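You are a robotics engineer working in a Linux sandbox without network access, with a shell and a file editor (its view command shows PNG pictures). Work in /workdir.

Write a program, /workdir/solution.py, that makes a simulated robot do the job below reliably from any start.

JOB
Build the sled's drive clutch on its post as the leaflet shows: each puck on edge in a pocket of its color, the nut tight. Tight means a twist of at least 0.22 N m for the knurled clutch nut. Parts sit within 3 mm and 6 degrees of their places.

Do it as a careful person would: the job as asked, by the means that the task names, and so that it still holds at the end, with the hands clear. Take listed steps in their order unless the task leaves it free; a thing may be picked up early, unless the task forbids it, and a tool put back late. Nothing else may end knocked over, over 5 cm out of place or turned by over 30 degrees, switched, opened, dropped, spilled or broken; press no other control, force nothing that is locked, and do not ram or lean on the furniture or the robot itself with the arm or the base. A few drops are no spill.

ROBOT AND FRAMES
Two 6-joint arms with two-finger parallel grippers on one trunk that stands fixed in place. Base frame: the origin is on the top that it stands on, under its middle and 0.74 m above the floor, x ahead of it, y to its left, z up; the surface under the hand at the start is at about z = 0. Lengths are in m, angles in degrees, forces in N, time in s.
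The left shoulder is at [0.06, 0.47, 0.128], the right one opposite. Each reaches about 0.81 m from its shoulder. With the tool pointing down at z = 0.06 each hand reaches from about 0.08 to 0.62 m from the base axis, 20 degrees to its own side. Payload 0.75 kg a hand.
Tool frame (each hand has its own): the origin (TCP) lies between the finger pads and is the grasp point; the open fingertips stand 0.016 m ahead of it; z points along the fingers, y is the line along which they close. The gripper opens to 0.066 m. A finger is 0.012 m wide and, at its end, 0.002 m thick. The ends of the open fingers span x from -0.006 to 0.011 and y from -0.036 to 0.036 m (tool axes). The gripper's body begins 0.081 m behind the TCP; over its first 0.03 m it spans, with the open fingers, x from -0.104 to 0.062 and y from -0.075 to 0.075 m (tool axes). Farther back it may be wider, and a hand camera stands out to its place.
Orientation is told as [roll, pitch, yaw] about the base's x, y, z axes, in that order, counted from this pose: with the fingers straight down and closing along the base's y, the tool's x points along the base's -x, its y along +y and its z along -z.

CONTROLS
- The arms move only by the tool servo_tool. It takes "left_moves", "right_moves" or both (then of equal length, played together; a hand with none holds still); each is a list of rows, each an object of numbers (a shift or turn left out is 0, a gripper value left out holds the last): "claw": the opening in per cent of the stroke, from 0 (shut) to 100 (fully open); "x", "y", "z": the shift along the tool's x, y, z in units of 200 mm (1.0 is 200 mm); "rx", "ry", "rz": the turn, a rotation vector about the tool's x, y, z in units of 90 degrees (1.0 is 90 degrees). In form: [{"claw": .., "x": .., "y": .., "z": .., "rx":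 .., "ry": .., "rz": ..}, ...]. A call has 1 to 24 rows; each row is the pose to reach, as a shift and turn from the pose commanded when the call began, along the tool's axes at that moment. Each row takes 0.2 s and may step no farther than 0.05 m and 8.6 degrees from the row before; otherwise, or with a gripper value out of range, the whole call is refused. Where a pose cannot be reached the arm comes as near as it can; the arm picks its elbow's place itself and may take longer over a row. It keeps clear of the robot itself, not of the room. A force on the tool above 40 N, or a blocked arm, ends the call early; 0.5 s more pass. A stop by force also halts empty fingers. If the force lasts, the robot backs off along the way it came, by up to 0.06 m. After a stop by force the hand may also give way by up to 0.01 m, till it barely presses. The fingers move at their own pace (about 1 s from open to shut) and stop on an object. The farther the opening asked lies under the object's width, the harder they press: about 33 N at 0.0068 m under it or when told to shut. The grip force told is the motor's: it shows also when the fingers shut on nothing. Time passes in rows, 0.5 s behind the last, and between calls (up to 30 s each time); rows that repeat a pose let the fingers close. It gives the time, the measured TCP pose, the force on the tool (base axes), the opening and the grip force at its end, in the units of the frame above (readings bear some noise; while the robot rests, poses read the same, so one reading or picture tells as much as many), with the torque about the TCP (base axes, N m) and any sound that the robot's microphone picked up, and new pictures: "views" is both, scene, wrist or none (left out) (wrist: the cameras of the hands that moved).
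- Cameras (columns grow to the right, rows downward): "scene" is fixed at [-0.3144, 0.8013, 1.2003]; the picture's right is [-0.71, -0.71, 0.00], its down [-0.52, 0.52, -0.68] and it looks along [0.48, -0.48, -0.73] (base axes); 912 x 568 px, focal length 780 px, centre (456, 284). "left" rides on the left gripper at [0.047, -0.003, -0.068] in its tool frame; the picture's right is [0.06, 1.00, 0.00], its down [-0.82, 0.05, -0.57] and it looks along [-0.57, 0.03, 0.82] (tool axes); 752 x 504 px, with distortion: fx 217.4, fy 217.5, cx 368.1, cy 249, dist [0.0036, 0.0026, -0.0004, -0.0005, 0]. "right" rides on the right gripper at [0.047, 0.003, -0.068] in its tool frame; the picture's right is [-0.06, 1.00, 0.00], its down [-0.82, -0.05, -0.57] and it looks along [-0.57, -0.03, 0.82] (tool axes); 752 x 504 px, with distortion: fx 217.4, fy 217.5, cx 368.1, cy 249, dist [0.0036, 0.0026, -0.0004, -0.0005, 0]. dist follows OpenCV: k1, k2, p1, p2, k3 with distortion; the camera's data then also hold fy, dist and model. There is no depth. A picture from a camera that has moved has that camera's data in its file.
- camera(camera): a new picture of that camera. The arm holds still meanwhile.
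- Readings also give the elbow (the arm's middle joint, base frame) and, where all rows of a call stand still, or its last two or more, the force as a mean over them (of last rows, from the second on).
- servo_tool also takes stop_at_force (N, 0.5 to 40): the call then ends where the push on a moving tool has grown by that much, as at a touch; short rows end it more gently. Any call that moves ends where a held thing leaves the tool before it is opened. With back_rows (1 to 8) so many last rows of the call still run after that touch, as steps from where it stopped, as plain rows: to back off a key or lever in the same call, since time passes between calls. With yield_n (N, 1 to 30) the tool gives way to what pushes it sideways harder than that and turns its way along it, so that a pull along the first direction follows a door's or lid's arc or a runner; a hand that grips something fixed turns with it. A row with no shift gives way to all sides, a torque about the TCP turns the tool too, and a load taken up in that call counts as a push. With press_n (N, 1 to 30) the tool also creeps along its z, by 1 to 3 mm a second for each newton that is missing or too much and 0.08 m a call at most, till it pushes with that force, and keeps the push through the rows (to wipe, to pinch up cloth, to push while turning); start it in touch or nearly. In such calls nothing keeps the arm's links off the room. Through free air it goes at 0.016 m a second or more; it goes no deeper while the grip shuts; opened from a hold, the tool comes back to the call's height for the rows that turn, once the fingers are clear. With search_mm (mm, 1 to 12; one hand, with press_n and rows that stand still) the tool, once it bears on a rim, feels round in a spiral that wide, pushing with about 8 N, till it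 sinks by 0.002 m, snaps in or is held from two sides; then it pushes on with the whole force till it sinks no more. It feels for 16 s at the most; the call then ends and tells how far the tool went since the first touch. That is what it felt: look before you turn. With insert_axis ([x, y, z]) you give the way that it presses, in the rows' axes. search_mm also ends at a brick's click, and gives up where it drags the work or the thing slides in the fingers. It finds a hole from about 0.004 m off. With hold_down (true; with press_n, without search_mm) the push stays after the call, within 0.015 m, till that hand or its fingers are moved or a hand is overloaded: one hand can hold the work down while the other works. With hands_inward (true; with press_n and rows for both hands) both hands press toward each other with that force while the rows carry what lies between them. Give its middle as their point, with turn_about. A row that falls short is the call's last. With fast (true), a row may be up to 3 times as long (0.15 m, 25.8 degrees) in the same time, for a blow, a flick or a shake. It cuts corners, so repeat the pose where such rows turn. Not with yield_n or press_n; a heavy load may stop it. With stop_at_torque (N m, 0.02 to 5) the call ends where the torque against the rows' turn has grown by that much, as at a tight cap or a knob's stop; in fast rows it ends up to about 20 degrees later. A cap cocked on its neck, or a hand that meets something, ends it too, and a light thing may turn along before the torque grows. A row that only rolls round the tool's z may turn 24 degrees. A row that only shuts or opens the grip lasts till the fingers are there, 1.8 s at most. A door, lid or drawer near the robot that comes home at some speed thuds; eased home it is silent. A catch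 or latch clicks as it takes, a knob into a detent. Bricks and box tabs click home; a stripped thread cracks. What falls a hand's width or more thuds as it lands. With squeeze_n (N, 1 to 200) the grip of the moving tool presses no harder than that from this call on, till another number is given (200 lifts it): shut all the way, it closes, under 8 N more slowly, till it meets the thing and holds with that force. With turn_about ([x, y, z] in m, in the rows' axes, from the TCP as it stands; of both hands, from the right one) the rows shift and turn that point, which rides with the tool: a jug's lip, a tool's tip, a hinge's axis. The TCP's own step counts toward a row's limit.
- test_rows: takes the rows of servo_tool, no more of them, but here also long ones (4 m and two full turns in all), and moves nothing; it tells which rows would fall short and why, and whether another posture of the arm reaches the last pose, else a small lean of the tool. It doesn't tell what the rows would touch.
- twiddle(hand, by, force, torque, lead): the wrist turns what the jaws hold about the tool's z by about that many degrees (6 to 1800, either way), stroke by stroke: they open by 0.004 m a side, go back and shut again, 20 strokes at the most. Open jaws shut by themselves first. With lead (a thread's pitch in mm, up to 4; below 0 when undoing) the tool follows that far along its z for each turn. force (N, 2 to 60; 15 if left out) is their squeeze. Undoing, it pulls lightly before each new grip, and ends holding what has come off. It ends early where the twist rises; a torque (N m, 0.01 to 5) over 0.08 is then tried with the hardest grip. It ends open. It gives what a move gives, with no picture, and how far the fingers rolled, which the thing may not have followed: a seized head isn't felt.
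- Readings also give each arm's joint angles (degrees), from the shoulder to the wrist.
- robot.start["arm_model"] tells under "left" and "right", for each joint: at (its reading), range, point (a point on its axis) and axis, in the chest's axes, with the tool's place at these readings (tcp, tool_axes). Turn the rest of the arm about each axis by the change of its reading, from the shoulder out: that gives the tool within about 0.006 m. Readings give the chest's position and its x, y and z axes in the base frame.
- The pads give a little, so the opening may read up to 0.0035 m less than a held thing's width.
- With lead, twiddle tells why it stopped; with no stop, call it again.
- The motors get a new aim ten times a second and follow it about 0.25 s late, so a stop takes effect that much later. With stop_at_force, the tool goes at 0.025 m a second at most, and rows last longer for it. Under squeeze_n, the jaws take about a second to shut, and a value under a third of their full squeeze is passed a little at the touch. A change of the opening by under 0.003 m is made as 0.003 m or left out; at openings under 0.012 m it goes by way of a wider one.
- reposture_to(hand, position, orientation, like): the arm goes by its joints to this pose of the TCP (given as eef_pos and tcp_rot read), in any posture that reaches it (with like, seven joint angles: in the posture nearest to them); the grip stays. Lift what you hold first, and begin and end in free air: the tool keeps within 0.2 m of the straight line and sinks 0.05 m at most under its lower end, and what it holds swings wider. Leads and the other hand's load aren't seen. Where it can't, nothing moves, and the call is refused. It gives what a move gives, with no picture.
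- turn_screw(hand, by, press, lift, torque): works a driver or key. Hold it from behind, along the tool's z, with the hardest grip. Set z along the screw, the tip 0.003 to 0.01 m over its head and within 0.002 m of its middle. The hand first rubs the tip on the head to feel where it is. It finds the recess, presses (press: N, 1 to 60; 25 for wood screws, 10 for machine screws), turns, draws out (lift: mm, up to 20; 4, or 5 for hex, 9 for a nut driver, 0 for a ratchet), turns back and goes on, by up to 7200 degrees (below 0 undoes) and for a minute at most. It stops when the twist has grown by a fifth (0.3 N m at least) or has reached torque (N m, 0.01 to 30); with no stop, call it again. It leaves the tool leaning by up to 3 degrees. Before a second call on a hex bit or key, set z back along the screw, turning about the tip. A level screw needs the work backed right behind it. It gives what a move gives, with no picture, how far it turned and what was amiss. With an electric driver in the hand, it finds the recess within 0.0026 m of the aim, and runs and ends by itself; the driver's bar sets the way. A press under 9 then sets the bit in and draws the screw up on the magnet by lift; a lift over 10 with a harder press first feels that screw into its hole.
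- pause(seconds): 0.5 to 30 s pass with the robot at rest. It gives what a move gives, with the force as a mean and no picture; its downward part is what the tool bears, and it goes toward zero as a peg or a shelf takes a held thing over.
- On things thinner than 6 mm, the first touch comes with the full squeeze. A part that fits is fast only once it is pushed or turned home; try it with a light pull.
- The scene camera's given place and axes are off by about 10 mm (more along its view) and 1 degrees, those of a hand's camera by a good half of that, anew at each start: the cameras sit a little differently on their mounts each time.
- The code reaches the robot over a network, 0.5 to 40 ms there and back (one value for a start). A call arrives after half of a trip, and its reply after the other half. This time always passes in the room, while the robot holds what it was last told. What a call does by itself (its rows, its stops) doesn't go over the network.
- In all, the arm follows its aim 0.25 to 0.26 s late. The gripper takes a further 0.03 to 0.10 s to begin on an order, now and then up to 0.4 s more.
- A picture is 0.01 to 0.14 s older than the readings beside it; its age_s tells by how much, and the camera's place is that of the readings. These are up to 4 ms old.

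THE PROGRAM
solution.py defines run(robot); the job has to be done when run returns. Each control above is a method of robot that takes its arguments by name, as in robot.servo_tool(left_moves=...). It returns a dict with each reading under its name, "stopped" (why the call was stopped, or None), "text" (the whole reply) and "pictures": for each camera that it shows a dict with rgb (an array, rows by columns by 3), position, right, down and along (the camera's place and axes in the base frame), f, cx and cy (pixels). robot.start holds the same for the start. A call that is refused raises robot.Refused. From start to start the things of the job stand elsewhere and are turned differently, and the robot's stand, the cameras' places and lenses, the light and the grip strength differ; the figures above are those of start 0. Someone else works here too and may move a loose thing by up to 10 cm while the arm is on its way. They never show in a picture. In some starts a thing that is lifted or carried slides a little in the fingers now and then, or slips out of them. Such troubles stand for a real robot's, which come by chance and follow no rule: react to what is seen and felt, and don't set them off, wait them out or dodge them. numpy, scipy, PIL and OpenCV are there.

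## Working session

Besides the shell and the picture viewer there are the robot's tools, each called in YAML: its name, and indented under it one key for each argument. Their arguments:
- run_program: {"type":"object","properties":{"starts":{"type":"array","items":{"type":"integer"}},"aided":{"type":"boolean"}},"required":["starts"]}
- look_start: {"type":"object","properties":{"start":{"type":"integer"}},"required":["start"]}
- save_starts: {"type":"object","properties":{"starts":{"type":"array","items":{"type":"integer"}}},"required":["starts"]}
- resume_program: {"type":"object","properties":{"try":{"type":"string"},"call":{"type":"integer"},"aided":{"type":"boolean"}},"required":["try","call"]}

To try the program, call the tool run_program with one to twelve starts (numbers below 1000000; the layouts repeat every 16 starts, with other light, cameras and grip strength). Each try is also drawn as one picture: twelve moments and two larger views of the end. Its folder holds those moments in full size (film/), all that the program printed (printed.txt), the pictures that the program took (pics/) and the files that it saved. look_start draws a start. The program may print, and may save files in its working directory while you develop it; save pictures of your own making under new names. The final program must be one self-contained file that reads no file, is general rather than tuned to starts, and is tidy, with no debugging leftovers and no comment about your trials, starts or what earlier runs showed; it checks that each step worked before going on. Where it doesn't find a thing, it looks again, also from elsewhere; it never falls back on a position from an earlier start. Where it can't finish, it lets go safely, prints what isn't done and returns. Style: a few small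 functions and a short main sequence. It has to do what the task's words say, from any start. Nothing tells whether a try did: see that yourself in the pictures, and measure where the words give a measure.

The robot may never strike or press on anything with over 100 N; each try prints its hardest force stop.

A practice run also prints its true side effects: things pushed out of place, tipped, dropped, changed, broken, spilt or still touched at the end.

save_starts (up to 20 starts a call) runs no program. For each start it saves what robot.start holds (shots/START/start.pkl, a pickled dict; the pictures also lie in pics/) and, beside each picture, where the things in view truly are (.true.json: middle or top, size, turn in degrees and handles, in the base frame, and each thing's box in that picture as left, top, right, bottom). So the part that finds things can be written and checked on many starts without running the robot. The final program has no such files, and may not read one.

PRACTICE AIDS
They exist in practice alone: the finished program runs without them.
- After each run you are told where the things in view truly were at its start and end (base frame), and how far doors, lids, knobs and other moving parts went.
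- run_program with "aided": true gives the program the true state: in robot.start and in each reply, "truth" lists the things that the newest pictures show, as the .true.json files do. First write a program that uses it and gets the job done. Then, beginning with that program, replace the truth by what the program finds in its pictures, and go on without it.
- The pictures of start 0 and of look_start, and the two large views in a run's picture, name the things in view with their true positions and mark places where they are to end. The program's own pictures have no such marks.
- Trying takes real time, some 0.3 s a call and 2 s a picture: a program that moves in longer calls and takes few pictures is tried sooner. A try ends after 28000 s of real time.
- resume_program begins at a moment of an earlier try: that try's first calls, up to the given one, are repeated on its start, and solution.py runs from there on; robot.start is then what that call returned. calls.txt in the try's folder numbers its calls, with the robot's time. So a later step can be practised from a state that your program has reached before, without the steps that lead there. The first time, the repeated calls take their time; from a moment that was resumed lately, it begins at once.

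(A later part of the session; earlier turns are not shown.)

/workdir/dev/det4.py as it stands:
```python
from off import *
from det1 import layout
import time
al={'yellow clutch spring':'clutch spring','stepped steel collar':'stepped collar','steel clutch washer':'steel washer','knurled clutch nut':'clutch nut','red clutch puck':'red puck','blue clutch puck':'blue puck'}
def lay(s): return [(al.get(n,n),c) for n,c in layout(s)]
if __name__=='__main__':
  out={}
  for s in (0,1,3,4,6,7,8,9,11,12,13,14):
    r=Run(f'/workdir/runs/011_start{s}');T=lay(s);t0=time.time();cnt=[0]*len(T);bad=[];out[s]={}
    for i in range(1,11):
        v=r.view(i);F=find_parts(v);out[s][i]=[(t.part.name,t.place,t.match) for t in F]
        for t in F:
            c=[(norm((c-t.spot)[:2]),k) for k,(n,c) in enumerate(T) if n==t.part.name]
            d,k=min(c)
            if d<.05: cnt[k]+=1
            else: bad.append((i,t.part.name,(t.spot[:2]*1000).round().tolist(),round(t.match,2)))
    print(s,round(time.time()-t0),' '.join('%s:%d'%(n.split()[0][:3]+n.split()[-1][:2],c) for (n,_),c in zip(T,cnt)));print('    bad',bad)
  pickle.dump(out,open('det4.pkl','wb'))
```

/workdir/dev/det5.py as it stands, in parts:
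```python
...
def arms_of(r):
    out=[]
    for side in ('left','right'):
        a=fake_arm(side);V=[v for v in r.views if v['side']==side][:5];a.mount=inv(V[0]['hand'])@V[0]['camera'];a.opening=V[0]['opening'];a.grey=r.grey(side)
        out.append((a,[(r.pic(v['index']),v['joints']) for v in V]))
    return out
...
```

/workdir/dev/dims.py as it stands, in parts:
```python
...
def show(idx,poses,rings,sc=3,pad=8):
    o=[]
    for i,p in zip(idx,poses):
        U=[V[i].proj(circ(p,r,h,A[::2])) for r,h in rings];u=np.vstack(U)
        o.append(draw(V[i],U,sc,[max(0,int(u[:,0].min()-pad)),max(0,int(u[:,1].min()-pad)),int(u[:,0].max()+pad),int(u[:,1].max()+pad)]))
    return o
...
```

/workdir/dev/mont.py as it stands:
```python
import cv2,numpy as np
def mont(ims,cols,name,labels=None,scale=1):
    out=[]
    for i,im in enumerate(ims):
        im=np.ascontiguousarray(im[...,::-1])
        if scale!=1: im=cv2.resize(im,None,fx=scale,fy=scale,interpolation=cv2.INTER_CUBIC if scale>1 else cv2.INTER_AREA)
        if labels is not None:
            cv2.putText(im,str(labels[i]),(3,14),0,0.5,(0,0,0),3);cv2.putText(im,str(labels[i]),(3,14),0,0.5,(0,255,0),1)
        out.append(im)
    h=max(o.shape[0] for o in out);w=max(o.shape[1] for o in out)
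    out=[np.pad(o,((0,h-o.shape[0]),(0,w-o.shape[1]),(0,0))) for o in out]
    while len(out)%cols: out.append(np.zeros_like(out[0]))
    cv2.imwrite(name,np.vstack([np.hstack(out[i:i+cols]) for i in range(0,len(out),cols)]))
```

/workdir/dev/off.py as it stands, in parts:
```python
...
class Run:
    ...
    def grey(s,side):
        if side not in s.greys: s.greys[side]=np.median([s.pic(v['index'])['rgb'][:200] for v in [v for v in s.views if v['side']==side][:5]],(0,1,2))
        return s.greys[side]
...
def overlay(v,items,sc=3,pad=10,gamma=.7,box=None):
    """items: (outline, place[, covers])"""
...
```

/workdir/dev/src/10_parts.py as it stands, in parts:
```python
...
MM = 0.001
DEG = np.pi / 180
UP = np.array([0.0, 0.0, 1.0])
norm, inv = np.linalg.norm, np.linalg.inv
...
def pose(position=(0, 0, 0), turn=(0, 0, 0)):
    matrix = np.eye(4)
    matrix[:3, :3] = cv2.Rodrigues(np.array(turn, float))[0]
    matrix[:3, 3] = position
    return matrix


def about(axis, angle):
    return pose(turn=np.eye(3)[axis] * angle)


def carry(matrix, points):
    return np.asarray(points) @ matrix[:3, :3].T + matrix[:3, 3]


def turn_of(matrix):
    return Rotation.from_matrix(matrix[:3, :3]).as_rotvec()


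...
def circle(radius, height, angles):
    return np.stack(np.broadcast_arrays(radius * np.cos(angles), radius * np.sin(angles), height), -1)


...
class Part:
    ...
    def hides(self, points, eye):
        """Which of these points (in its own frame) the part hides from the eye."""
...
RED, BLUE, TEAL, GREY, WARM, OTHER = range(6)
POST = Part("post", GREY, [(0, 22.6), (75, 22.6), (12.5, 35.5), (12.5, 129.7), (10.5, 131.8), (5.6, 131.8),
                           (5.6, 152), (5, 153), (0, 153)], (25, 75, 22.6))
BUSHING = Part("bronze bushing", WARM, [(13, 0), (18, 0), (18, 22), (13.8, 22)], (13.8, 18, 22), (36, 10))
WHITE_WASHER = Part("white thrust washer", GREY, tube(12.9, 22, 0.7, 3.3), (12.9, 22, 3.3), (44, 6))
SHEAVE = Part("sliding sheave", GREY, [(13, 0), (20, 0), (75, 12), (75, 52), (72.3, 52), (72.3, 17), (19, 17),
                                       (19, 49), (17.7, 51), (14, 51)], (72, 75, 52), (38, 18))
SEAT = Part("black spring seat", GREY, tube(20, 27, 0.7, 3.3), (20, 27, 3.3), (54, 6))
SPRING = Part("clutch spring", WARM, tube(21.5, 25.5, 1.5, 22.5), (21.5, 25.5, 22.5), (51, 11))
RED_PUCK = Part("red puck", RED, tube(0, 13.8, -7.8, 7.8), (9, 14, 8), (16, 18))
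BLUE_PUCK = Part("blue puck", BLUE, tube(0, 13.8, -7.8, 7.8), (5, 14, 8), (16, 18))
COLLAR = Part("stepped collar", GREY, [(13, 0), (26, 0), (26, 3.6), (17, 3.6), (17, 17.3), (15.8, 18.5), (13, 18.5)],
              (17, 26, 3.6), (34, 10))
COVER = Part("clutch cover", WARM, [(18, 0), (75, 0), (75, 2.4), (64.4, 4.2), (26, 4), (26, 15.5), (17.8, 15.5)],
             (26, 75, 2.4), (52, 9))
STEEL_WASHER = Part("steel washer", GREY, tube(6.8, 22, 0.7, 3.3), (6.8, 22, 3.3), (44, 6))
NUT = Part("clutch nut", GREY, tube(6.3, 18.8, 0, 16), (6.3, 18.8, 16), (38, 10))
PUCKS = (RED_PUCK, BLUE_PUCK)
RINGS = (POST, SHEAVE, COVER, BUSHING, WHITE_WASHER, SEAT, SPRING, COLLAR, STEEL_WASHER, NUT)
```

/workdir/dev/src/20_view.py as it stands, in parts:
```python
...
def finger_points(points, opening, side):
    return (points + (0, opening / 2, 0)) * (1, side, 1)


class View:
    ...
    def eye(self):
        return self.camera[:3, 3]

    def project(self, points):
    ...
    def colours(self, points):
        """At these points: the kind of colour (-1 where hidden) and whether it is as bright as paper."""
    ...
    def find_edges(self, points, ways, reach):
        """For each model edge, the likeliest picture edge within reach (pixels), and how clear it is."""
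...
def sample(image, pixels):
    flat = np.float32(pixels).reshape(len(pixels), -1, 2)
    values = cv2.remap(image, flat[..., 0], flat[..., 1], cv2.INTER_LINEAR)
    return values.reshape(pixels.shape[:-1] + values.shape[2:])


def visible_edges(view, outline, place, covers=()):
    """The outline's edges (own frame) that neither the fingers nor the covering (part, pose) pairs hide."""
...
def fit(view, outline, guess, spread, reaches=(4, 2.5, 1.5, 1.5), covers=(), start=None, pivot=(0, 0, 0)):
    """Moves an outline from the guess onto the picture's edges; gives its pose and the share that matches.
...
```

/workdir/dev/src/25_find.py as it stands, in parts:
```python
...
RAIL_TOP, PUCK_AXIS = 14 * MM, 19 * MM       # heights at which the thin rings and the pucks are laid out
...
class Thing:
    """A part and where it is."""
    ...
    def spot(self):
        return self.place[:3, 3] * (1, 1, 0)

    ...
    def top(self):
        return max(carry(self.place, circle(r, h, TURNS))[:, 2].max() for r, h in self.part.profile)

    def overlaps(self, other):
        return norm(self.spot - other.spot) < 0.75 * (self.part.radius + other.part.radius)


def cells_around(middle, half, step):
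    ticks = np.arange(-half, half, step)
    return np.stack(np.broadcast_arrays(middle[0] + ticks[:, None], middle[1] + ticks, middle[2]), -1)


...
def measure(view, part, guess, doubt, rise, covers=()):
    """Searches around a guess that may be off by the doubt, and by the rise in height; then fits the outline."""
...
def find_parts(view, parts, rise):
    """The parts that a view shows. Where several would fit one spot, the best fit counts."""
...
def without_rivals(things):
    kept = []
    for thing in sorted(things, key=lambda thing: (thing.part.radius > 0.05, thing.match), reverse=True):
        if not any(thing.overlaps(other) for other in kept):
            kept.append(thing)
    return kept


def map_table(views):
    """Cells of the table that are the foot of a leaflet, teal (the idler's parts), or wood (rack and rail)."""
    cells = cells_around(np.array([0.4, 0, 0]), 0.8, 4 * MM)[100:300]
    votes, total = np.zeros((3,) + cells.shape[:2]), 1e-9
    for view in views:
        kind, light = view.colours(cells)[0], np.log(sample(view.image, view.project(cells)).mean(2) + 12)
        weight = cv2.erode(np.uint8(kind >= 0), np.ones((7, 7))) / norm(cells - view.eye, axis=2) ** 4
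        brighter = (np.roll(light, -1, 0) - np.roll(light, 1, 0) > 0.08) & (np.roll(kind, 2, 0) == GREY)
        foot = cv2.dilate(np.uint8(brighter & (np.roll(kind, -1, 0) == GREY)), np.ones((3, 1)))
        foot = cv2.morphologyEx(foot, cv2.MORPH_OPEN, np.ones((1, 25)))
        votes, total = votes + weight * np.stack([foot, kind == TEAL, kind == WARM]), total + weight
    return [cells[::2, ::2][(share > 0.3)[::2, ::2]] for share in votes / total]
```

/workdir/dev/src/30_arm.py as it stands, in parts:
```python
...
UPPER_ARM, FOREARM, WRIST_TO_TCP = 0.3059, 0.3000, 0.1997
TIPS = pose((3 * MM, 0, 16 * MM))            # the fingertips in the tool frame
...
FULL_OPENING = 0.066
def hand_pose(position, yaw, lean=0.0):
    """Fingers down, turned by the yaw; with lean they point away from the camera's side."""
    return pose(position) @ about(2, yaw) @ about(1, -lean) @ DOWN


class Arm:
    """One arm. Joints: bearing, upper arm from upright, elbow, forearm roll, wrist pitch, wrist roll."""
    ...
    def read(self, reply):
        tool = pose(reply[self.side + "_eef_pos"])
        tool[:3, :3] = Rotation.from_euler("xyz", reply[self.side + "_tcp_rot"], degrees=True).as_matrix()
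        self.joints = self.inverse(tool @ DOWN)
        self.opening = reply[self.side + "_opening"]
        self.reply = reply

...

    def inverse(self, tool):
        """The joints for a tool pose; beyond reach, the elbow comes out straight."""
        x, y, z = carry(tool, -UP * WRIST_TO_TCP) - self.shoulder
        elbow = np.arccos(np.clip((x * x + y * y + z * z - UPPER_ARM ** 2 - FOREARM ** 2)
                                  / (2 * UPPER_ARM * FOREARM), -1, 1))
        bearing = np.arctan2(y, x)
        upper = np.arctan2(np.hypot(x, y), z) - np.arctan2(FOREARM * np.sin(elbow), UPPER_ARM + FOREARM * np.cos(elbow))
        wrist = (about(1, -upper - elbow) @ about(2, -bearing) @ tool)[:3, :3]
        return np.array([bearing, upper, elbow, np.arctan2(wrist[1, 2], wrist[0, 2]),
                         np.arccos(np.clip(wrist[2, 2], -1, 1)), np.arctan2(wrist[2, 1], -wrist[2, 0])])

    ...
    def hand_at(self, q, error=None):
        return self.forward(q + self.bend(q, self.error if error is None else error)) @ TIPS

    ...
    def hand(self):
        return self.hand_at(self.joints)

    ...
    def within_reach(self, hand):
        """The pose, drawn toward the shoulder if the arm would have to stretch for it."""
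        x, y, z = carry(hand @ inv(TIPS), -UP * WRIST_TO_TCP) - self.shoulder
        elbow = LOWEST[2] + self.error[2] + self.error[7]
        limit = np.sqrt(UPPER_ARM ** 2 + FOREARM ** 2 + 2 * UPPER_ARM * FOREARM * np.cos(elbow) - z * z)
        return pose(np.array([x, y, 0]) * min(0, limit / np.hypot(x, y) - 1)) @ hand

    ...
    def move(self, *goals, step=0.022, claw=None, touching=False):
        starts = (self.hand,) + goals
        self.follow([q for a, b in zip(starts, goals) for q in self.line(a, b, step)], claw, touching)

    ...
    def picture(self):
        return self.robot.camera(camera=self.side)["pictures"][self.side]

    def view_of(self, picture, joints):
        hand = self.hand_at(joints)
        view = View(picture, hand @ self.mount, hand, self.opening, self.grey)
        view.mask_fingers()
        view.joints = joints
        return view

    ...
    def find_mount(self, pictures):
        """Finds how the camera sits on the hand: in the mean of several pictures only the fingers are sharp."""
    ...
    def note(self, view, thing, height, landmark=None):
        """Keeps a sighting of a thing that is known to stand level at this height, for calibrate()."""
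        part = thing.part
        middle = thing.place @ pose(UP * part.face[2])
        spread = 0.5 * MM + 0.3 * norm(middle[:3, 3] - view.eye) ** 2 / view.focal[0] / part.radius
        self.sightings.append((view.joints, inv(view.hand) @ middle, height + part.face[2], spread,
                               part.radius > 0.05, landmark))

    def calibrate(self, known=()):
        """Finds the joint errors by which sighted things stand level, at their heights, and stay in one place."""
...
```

View /workdir/v/a.png

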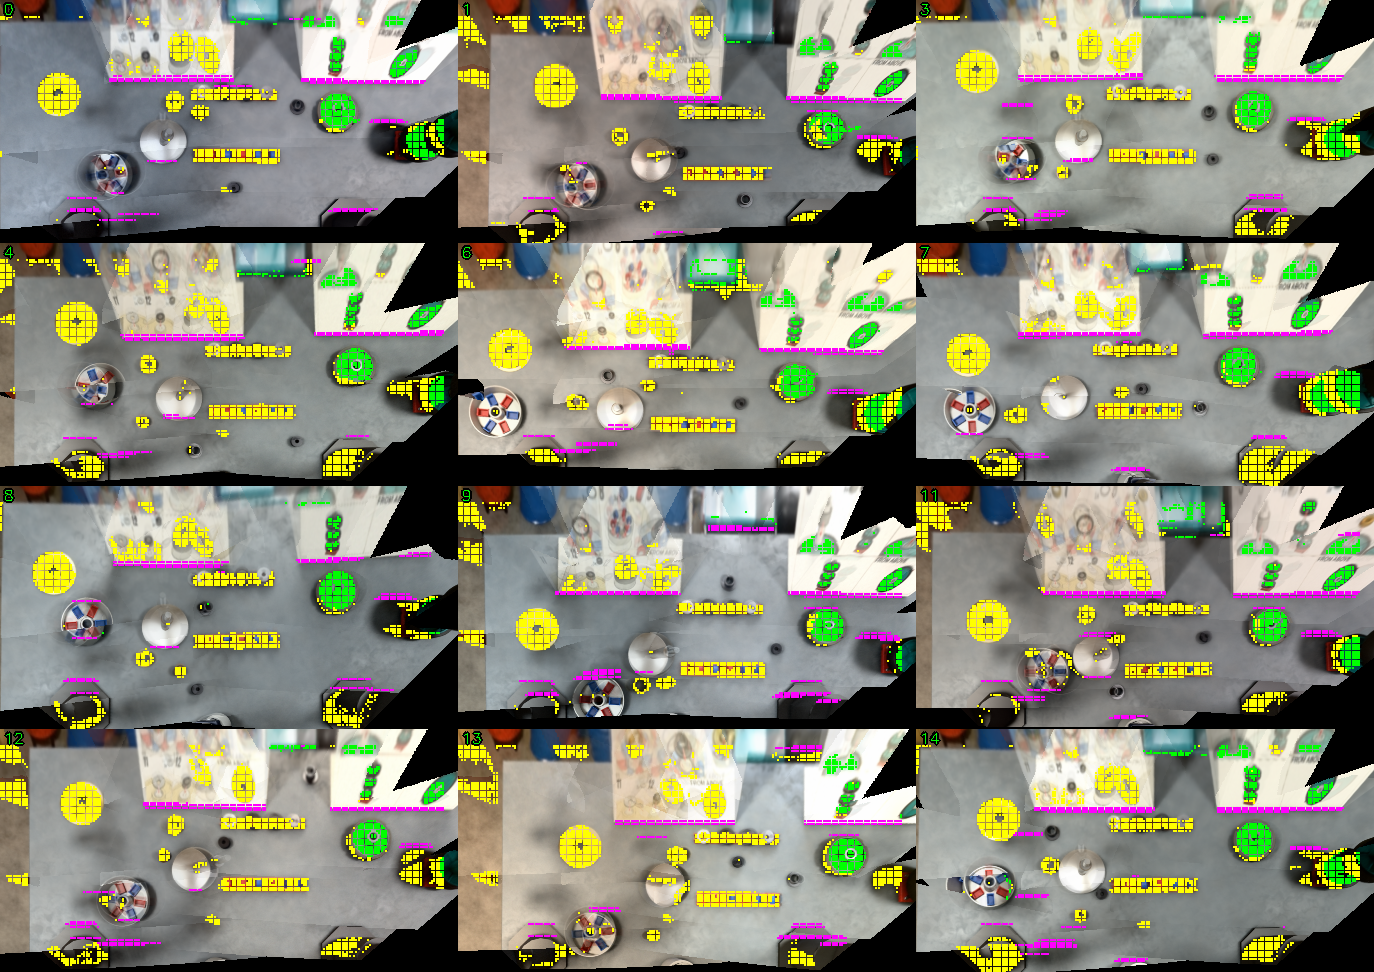

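```bash
cd /workdir/dev; python3 - <<'E'
p='src/25_find.py';s=open(p).read()
i=s.index('def map_table')
s=s[:i]+'''def leaflet_feet(kind, light, grey):
    """Long straight steps from the table's grey up to a brighter grey beyond it, in a picture seen from above."""
    before, beyond = np.roll(light, 1, 0), np.roll(light, -1, 0)
    step = (beyond > 1.08 * before) & (beyond > grey) & (np.roll(kind, 2, 0) == GREY) & (np.roll(kind, -1, 0) == GREY)
    return cv2.morphologyEx(cv2.dilate(np.uint8(step), np.ones((3, 1))), cv2.MORPH_OPEN, np.ones((1, 25)))


def map_table(views):
    """The cells of the table that are the foot of a leaflet, teal (the idler's parts) and wood (rack and rail)."""
    cells = cells_around(np.array([0.4, 0, 0]), 0.8, 4 * MM)[100:290]
    votes, total = np.zeros((3,) + cells.shape[:2]), 1e-9
    for view in views:
        kind = view.colours(cells)[0]
        foot = leaflet_feet(kind, sample(view.image, view.project(cells)).mean(2), view.grey.mean())
        weight = cv2.erode(np.uint8(kind >= 0), np.ones((7, 7))) / norm(cells - view.eye, axis=2) ** 4
        votes, total = votes + weight * np.stack([foot, kind == TEAL, kind == WARM]), total + weight
    foot, teal, wood = votes / total > 0.3
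    _, labels, sizes, _ = cv2.connectedComponentsWithStats(cv2.dilate(np.uint8(foot), np.ones((3, 9))))
    foot &= sizes[labels, cv2.CC_STAT_WIDTH] > 60
    teal = cv2.morphologyEx(np.uint8(teal), cv2.MORPH_OPEN, np.ones((3, 3))) > 0
    return [cells[::3, ::3][found[::3, ::3]] for found in (foot, teal, wood)]
'''
open(p,'w').write(s)
E
cat > src/40_bench.py <<'E'


# ---------------------------------------------------------------- the bench

CARRY_HEIGHT = 0.2
STOCK = {POST: 1, BUSHING: 1, WHITE_WASHER: 1, SHEAVE: 1, SEAT: 2, SPRING: 1, RED_PUCK: 3, BLUE_PUCK: 3, COLLAR: 1,
         COVER: 1, STEEL_WASHER: 1, NUT: 1}
SURVEY = {"left": [(0.20, 0.50, 0), (0.40, 0.50, 15), (0.38, 0.20, 15), (0.28, 0.18, 0), (0.15, 0.18, 0)],  # x, y, lean
          "right": [(0.38, -0.36, 25), (0.38, -0.15, 15), (0.28, -0.13, 0), (0.15, -0.18, 0), (0.27, -0.36, 0)]}
ROBOT_PARTS = [(0, 0, 0.055, 0.05), (0, 0, 0.03, 1), (0.06, 0.47, 0.11, 0.03), (0.06, -0.47, 0.11, 0.03)]


def block(xs, ys, depths):
    """Points that fill a box in the hand's frame (mm); depths count back from the fingertips."""
    ticks = [np.linspace(low, high, 1 + int(np.ceil((high - low) / 16))) for low, high in (xs, ys, depths)]
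    return np.stack(np.meshgrid(*ticks), -1).reshape(-1, 3) * (MM, MM, -MM)


GRIPPER = np.vstack([block((-28, 22), (-85, 85), (97, 127)), block((-107, -28), (-22, 22), (111, 151)),
                     block((22, 62), (-22, 22), (72, 130))])
FINGER_BODY = np.vstack([block((-5 - 0.42 * depth, 5 + 0.27 * depth), (0, 2 + 0.5 * depth), (depth, depth))
                         for depth in range(0, 81, 16)])


def posts(cells, radius, top):
    return np.c_[cells[:, :2], np.tile((radius, top), (len(cells), 1))]


def clearance(points, obstacles):
    """How far these points keep from obstacles, which are upright cylinders: x, y, radius and top."""
    near = obstacles[norm(obstacles[:, :2] - points[0, :2], axis=1) < 0.05 + obstacles[:, 2] + np.ptp(points[:, :2], 0).max()]
    beside = np.hypot(points[:, :1] - near[:, 0], points[:, 1:2] - near[:, 1]) - near[:, 2]
    return np.maximum(beside, points[:, 2:] - near[:, 3]).min(initial=0.05)


def room_for(arm, hand, opening, obstacles):
    """The clearance of the fingers, the gripper and the forearm in this pose."""
    points = np.vstack([GRIPPER] + [finger_points(FINGER_BODY, opening, side) for side in (-1, 1)])
    return min(clearance(carry(hand, points), obstacles), clearance(arm.forearm(hand), obstacles + (0, 0, 0.035, 0.035)))


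def resting_height(thing):
    return RAIL_TOP if thing.part.height < 5 * MM and thing.place[2, 3] > 5 * MM else 0.0


class Bench:
    """The two arms and what is known of the things around them."""

    def __init__(self, robot):
        self.left, self.right = Arm(robot, "left"), Arm(robot, "right")
        self.things = []                       # the post and the parts that are still loose
        self.mounted = []                      # the parts on the post, placed in its frame
        self.fixtures = np.array(ROBOT_PARTS)
        self.wood = np.zeros((0, 4))
        self.front = 0.42                      # up to this x, no leaflet is in a raised hand's way

    @property
    def post(self):
        return next(thing for thing in self.things if thing.part is POST)

    def obstacles(self, without=None):
        rows = [(*self.post.spot[:2], thing.part.radius, thing.top) for thing in self.mounted]
        for thing in self.things:
            if thing.part is POST:
                rows += [(*thing.spot[:2], POST.radius, 0.036), (*thing.spot[:2], 12.5 * MM, POST.height)]
            elif thing is not without:
                rows.append((*thing.spot[:2], thing.part.radius, thing.top))
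        return np.vstack([self.fixtures] + rows)

    # ------------------------------------------------------------ getting about

    def travel(self, arm, goal, claw=None):
        """Up, back from the leaflets and the camera's pole, across, and down; the other arm makes way."""
        self.park(self.left if arm is self.right else self.right)
        arm.move(*self.way(arm, goal), goal, claw=claw)

    def way(self, arm, goal):
        def lifted(hand, low=-1.0, high=1.0):
            x, y, z = hand[:3, 3]
            return arm.within_reach(pose((np.clip(x, low, high) - x, 0, max(0.0, CARRY_HEIGHT - z))) @ hand)
        start = arm.hand
        if norm((inv(start) @ goal)[:3, 3]) < 0.05 and norm(turn_of(inv(start) @ goal)) < 5 * DEG:
            return []
        return [lifted(start), lifted(start, 0.19, self.front), lifted(goal, 0.19, self.front), lifted(goal)]

    def park(self, arm):
        rest = hand_pose((0.25, 0.9 * arm.shoulder[1], 0.28), 0)
        if norm(rest[:3, 3] - arm.hand[:3, 3]) > 0.03:
            arm.move(*self.way(arm, rest), rest, claw=FULL_OPENING)

    # ------------------------------------------------------------ looking about

    def survey(self):
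        """Looks over the table with both hands, corrects their readings, and maps what stands there."""
        shots = {self.left: [], self.right: []}
        for arm in (self.right, self.left):
            for x, y, lean in SURVEY[arm.side]:
                self.park(self.left if arm is self.right else self.right)
                arm.move(hand_pose((x, y, 0.22), 0, lean * DEG))
                shots[arm].append((arm.picture(), arm.joints))
        self.take_stock(shots)

    def take_stock(self, shots):
        for arm, taken in shots.items():
            arm.find_mount([picture for picture, _ in taken])
            self.level(arm, taken, 24 * MM)
        self.map_fixtures([arm.view_of(*shot) for arm, taken in shots.items() for shot in taken])
        found = self.level(self.left, shots[self.left], 9 * MM)
        known = {thing.part: thing.spot for thing in self.vote(found)}
        self.things = self.vote(found + self.level(self.right, shots[self.right], 9 * MM, known))

    def level(self, arm, shots, rise, known=()):
        """Calibrates an arm by what its pictures show, and gives all that they show."""
        arm.sightings, found = [], []
        for shot in shots:
            view = arm.view_of(*shot)
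            for thing in self.parts_in(view, rise):
                found.append((view, thing))
                if thing.match > 0.5 and thing.part in RINGS:
                    arm.note(view, thing, RAIL_TOP * (thing.part.height < 5 * MM), STOCK[thing.part] == 1 and thing.part)
        arm.calibrate(known)
        return [Thing(thing.part, arm.hand_at(view.joints) @ inv(view.hand) @ thing.place, thing.match)
                for view, thing in found]

    def parts_in(self, view, rise=9 * MM):
        return [thing for thing in find_parts(view, RINGS + PUCKS * (rise < 0.01), rise)
                if clearance(thing.spot[None] + UP * 0.02, self.fixtures) > 0.015]

    def map_fixtures(self, views):
        feet, teal, wood = map_table(views)
        leaflets = [posts(feet + (back, 0, 0), 8 * MM, min(0.3, 3 * back)) for back in np.arange(0.008, 0.21, 0.016)]
        self.fixtures = np.vstack([ROBOT_PARTS, posts(teal, 0.012, 0.045), *leaflets])
        self.wood = posts(wood, 8 * MM, RAIL_TOP)
        self.front = feet[:, 0].min(initial=0.6) - 0.03

    @staticmethod
    def vote(found):
        """Merges sightings into things; each spot goes to the part that most pictures vouch for."""
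        merged, kept = [], []
        for thing in found:
            same = [other for other in found if other.part is thing.part and other.overlaps(thing)]
            if thing.match == max(other.match for other in same):
                merged.append(Thing(thing.part, thing.place, sum(other.match - 0.25 for other in same)))
        for thing in without_rivals(merged):
            if sum(other.part is thing.part for other in kept) < STOCK[thing.part]:
                kept.append(thing)
        return kept
E
python3 - <<'E'
p='/workdir/dev/src/30_arm.py';s=open(p).read()
s=s.replace('''    def inverse(self, tool):''','''    def forearm(self, hand):
        """Points along the middle of the arm, from the wrist back to the middle of the upper arm."""
        q = self.inverse(hand @ inv(TIPS))
        upper = carry(about(2, q[0]) @ about(1, q[1]), UP * UPPER_ARM)
        wrist = carry(hand @ inv(TIPS), -UP * WRIST_TO_TCP)
        return np.vstack([np.linspace(wrist, self.shoulder + upper, 16), self.shoulder + np.linspace(upper, upper / 2, 8)])

    def inverse(self, tool):''')
open(p,'w').write(s)
E
cat > det8.py <<'E'
from off import *
from det5 import arms_of
from det4 import lay
import time
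def bench_of(s):
    r=Run(f'/workdir/runs/011_start{s}');b=Bench.__new__(Bench);A=arms_of(r)
    b.left,b.right=A[0][0],A[1][0];b.things=[];b.mounted=[];b.fixtures=np.array(ROBOT_PARTS)
    for a,_ in A: a.find_mount=lambda p:None
    return b,dict(A)
if __name__=='__main__':
  for s in (0,1,3,4,6,7,8,9,11,12,13,14)[int(sys.argv[1])::2]:
    b,shots=bench_of(s);t0=time.time();b.take_stock(shots);T=lay(s);o=[]
    for n,c in T:
        d,m=min([(norm((c-t.spot)[:2]),t.match) for t in b.things if t.part.name==n]+[(9,0)])
        o.append('%s:%d/%.1f'%(n.split()[0][:3]+n.split()[-1][:2],d*1000,m)+'!!!!'*int(d>.025))
    print(s,round(time.time()-t0),'front %.2f'%b.front,len(b.fixtures),' '.join(o),flush=True)
    pickle.dump(dict(fixtures=b.fixtures,wood=b.wood,front=b.front,things=[(t.part.name,t.place,t.match) for t in b.things],err=[b.left.error,b.right.error]),open(f'/tmp/bench{s}.pkl','wb'))
E
export OMP_NUM_THREADS=1 OPENBLAS_NUM_THREADS=1; time (python3 det8.py 0 >/tmp/o0 2>&1 &  python3 det8.py 1 >/tmp/o1 2>&1; wait); cat /tmp/o0 /tmp/o1
```

```text
0 28 front 0.52 1494 brobu:4/1.0 whiwa:2/1.6 slish:1/0.9 blase:5/0.6 blase:4/1.4 clusp:3/2.1 redpu:2/0.9 blupu:2/1.5 redpu:2/0.9 blupu:3/2.1 redpu:2/2.0 blupu:0/1.5 steco:4/1.4 cluco:5/1.4 stewa:5/1.5 clunu:1/1.4 pospo:1/0.8
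3 28 front 0.55 1860 brobu:2/1.1 whiwa:7/1.4 slish:3/0.7 blase:4/0.6 blase:4/1.4 clusp:7/1.6 redpu:2/0.9 blupu:5/1.6 redpu:3/0.9 blupu:6/1.9 redpu:5/1.5 blupu:4/1.3 steco:0/1.1 cluco:9/0.4 stewa:3/1.6 clunu:4/1.2 pospo:4/0.6
6 30 front 0.44 1890 brobu:17/2.0 whiwa:16/1.6 slish:10/0.4 blase:18/0.6 blase:19/1.3 clusp:12/0.6 redpu:13/1.6 blupu:17/2.8 redpu:10/1.7 blupu:14/2.4 redpu:15/2.1 blupu:13/1.5 steco:14/1.0 cluco:12/0.9 stewa:10/2.0 clunu:6/1.3 pospo:14/0.8
8 29 front 0.53 1084 brobu:6/2.1 whiwa:9/1.6 slish:8/1.2 blase:5/0.9 blase:8/1.4 clusp:4/1.8 redpu:7/1.0 blupu:13/2.0 redpu:5/1.2 blupu:8/1.8 redpu:7/2.2 blupu:7/1.7 steco:3/0.6 cluco:10/1.0 stewa:9/2.0 clunu:5/0.8 pospo:6/1.2
11 33 front 0.44 1461 brobu:6/1.6 whiwa:9/1.0 slish:4/1.4 blase:11/1.6 blase:9/1.0 clusp:6/2.9 redpu:9/1.7 blupu:5/2.2 redpu:2/1.4 blupu:9/1.4 redpu:7/1.2 blupu:3/1.6 steco:5/0.8 cluco:7/1.7 stewa:12/2.2 clunu:5/1.3 pospo:4/1.3
13 30 front 0.49 1360 brobu:4/0.6 whiwa:6/2.3 slish:3/0.9 blase:6/1.4 blase:7/1.7 clusp:5/1.2 redpu:3/2.0 blupu:3/1.6 redpu:3/1.6 blupu:2/1.5 redpu:4/1.2 blupu:4/1.1 steco:5/0.3 cluco:7/1.3 stewa:5/1.7 clunu:4/1.7 pospo:4/0.8
1 28 front 0.44 1619 brobu:16/1.1 whiwa:13/2.8 slish:9/1.1 blase:7/1.4 blase:7/1.4 clusp:12/2.1 redpu:16/2.0 blupu:18/2.0 redpu:17/2.2 blupu:9/1.7 redpu:10/1.2 blupu:15/1.1 steco:18/0.4 cluco:11/0.8 stewa:12/1.5 clunu:12/1.3 pospo:13/0.9
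4 29 front 0.49 1850 brobu:3/1.2 whiwa:4/1.7 slish:3/1.3 blase:4/1.4 blase:5/1.4 clusp:7/2.4 redpu:6/0.9 blupu:5/2.7 redpu:5/2.2 blupu:4/1.6 redpu:4/1.6 blupu:7/1.6 steco:4/0.8 cluco:5/1.4 stewa:7/2.6 clunu:9/0.4 pospo:4/1.3
7 28 front 0.47 1668 brobu:8/2.2 whiwa:8/1.7 slish:10/0.4 blase:8/0.7 blase:8/1.3 clusp:6/1.8 redpu:9/1.6 blupu:7/2.2 redpu:9/1.5 blupu:5/2.6 redpu:7/1.4 blupu:7/2.1 steco:11/1.1 cluco:12/0.9 stewa:11/2.1 clunu:8/2.0 pospo:7/0.9
9 30 front 0.44 1737 brobu:9/1.1 whiwa:7/2.5 slish:5/0.5 blase:12/1.5 blase:10/1.0 clusp:8/1.2 redpu:10/2.2 blupu:9/2.2 redpu:9/2.1 blupu:7/1.5 redpu:8/1.4 blupu:6/1.5 steco:8/0.5 cluco:7/1.7 stewa:11/2.3 clunu:7/0.9 pospo:8/0.9
12 31 front 0.53 2027 brobu:4/2.1 whiwa:5/1.8 slish:3/1.4 blase:4/0.8 blase:6/1.1 clusp:7/1.7 redpu:6/1.1 blupu:4/2.1 redpu:3/1.9 blupu:2/1.4 redpu:1/0.9 blupu:2/1.4 steco:9000/0.0!!!! cluco:7/0.9 stewa:4/2.1 clunu:5/2.2 pospo:4/0.5
14 30 front 0.53 1817 brobu:6/1.7 whiwa:7/1.6 slish:5/0.4 blase:7/1.0 blase:7/1.4 clusp:5/1.6 redpu:8/0.9 blupu:7/2.0 redpu:8/1.0 blupu:8/1.9 redpu:5/1.7 blupu:8/1.5 steco:10/1.1 cluco:9/1.4 stewa:6/1.6 clunu:10/1.7 pospo:9/0.8
real	3m0.557s
user	5m46.239s
sys	0m9.848s
```

```bash
cd /workdir/dev
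cat > t11.py <<'E'
from off import *
r=Run(10);ims=[]
def boxes(r0,r1,w,h0,h1):
    P=[];W=[]
    for k in range(6):
        T=about(2,k*np.pi/3)
        for h in (h0,h1):
          for s in (-1,1):
            P.append(carry(T,np.linspace((r0,s*w,h),(r1,s*w,h),12)*MM));W.append(np.tile(T[:3,0],(12,1)))
          for x in (r0,r1):
            P.append(carry(T,np.linspace((x,-w,h),(x,w,h),8)*MM));W.append(np.tile(T[:3,1],(8,1)))
    return lambda eye:(np.vstack(P),np.vstack(W))
for i in (23,29):
    v=r.view(i);t=[t for t in v.truth if 'sheave' in t['name']][0];print(i,t,v.hand[:3,3])
    g=pose((.300,.23,.062))@about(2,t['yaw']*DEG)
    th=measure(v,SHEAVE,g,.025,.012);print(th.place[:3,3],th.match)
    ims.append(overlay(v,[(boxes(30,65,12.25,27,27),th.place)],sc=5,pad=12))
mont(ims,1,'/workdir/v/a.png')
E
python3 t11.py
```

```text
23 {'name': 'sliding sheave', 'centre': [0.3, 0.23, 0.088], 'size': [0.15, 0.15, 0.052], 'yaw': -124.0, 'tilt': 0, 'foot_top_z': [0.062, 0.114]} [0.32 0.2  0.16]
[0.29 0.23 0.06] 0.3311495730358665
29 {'name': 'sliding sheave', 'centre': [0.299, 0.229, 0.088], 'size': [0.15, 0.15, 0.052], 'yaw': -123.0, 'tilt': 0, 'foot_top_z': [0.062, 0.114]} [0.3  0.23 0.17]
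[0.29 0.23 0.06] 0.6274697343041745
```

View /workdir/v/a.png

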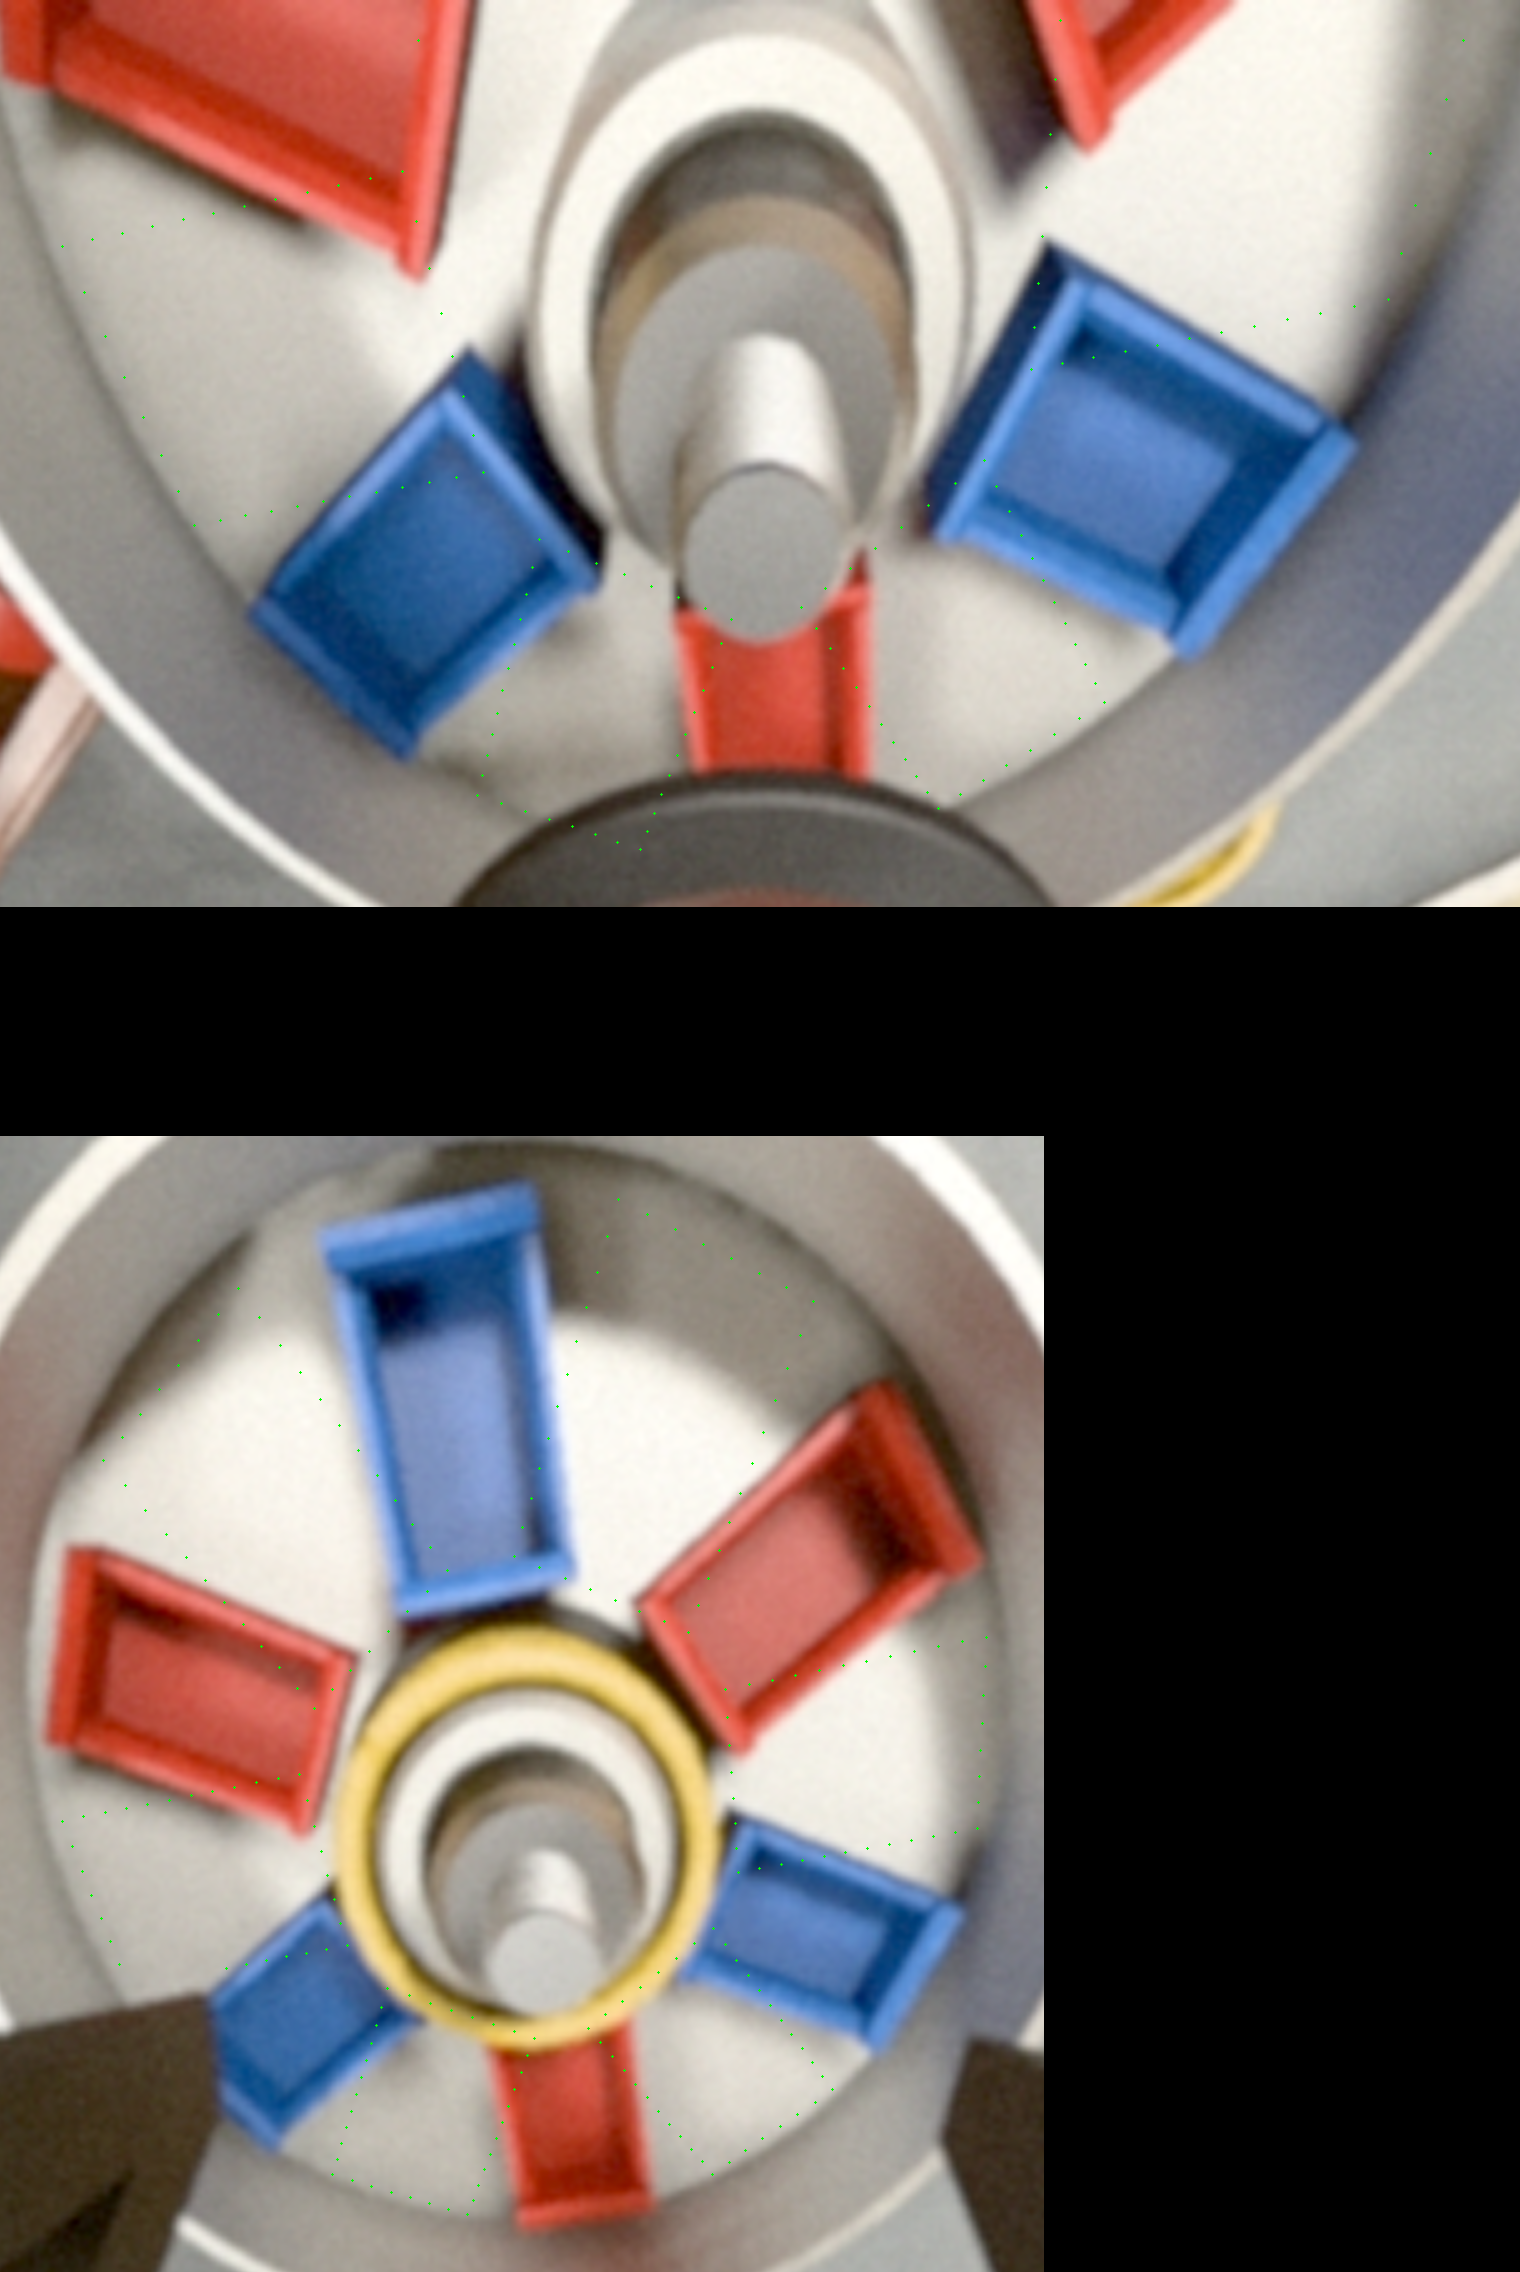

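```bash
cd /workdir/dev; cat > t12.py <<'E'
from off import *
r=Run(10);ims=[]
def box_edges(low, high, eye):
    """Points and directions of a box's silhouette."""
    points, ways = [], []
    ends, facing = np.array([low, high]), np.array([eye < low, eye > high])
    for axis in range(3):
        b, c = (axis + 1) % 3, (axis + 2) % 3
        for i, j in np.ndindex(2, 2):
            if facing[i, b] != facing[j, c]:
                edge = np.linspace(low, high, 3 + int((high - low)[axis] / (3 * MM)))[1:-1]
                edge[:, b], edge[:, c] = ends[i, b], ends[j, c]
                points.append(edge); ways.append(np.tile(np.eye(3)[axis], (len(edge), 1)))
    return np.vstack(points), np.vstack(ways)
def pockets(d):
    r0,r1,w,h0,h1=d
    def f(eye):
        P=[];W=[]
        for k in range(6):
            T=about(2,k*np.pi/3);p,wy=box_edges(np.array([r0,-w,h0])*MM,np.array([r1,w,h1])*MM,carry(inv(T),eye));P.append(carry(T,p));W.append(carry(T,wy))
        P=np.vstack(P);W=np.vstack(W);ok=~SHEAVE.hides(P+UP*.001,eye)
        return P[ok],W[ok]
    return f
V=[]
for i in (22,23,25,26,29):
    v=r.view(i);g=pose((.293,.23,.062))
    th=measure(v,SHEAVE,g,.02,.012);k=v.colours(carry(th.place,circle(.047,.024,TURNS)))[0]
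    yaw=np.angle((((k==RED)*1.-(k==BLUE))*np.exp(3j*TURNS)).sum())/3
    print(i,th.place[:3,3]*1000,th.match,yaw/DEG,v.hand[:3,3])
    if th.match>.45: V.append((v,th.place@about(2,yaw)))
d=np.array([30,66,12.25,17,27.])
for it in range(6):
    rows=[];R=[]
    for n,(v,pl) in enumerate(V):
        cov=[(POST,pl@pose((0,0,-.062)))]+[(SPRING,pl@pose((0,0,.022)))]*(v.index==29)
        pl,m=fit(v,pockets(d),pl,[1e-4]*3+[1e-4,1e-4,.1],covers=cov);V[n]=(v,pl)
        e=carry(inv(pl),v.eye);P,W=visible_edges(v,pockets(d),pl,cov);found,nm,wt=v.find_edges(carry(pl,P),W@pl[:3,:3].T,2.5)
        ang=np.round(np.arctan2(P[:,1],P[:,0])/(np.pi/3))*np.pi/3;ex=circle(1,0,ang);ey=circle(1,0,ang+np.pi/2);loc=np.c_[(P*ex).sum(1),(P*ey).sum(1),P[:,2]]/MM
        D=[ex*np.isclose(loc[:,:1],d[0]),ex*np.isclose(loc[:,:1],d[1]),ey*np.sign(loc[:,1:2])*np.isclose(abs(loc[:,1:2]),d[2]),UP*np.isclose(loc[:,2:],d[3]),UP*np.isclose(loc[:,2:],d[4])]
        g=((v.project(carry(pl,P))-found)*nm).sum(1);J=np.stack([((v.project(carry(pl,P+x*MM))-found)*nm).sum(1)-g for x in D],1);w=np.sqrt(wt/(1+(g/.7)**2))
        rows.append(J*w[:,None]);R.append(-g*w)
    d=d+np.linalg.lstsq(np.vstack(rows),np.concatenate(R),rcond=None)[0];print(d,m)
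print([np.arctan2(pl[1,0],pl[0,0])/DEG for v,pl in V])
mont([overlay(v,[(pockets(d),pl)],sc=4,pad=12) for v,pl in V[::len(V)-1]],2,'/workdir/v/a.png')
E
python3 t12.py
```

```text
22 [293. 230.  62.] 0.0 0.0 [0.46 0.02 0.05]
23 [294.1  227.17  59.89] 0.5662955526254535 -33.213657311975055 [0.32 0.2  0.16]
25 [294.44 226.27  59.94] 0.49177591900076756 -32.989456309015964 [0.3  0.22 0.17]
26 [293. 230.  62.] 0.0 0.0 [0.44 0.23 0.06]
29 [293.34 226.39  59.32] 0.6300720452748789 -30.00000000000001 [0.3  0.23 0.17]
[29.79 65.72 12.06 17.25 27.67] 0.23007094088116362
[29.63 65.54 11.81 16.78 28.23] 0.4934788624071727
[29.47 65.51 11.72 16.44 28.42] 0.5627188119973435
[29.34 65.49 11.66 16.14 28.55] 0.5990615280171989
[29.22 65.47 11.64 15.99 28.63] 0.5995406283975436
[29.07 65.47 11.63 16.   28.69] 0.6140933396774956
[np.float64(-34.71636772243326), np.float64(-34.08549546603055), np.float64(-33.451610046616565)]
```

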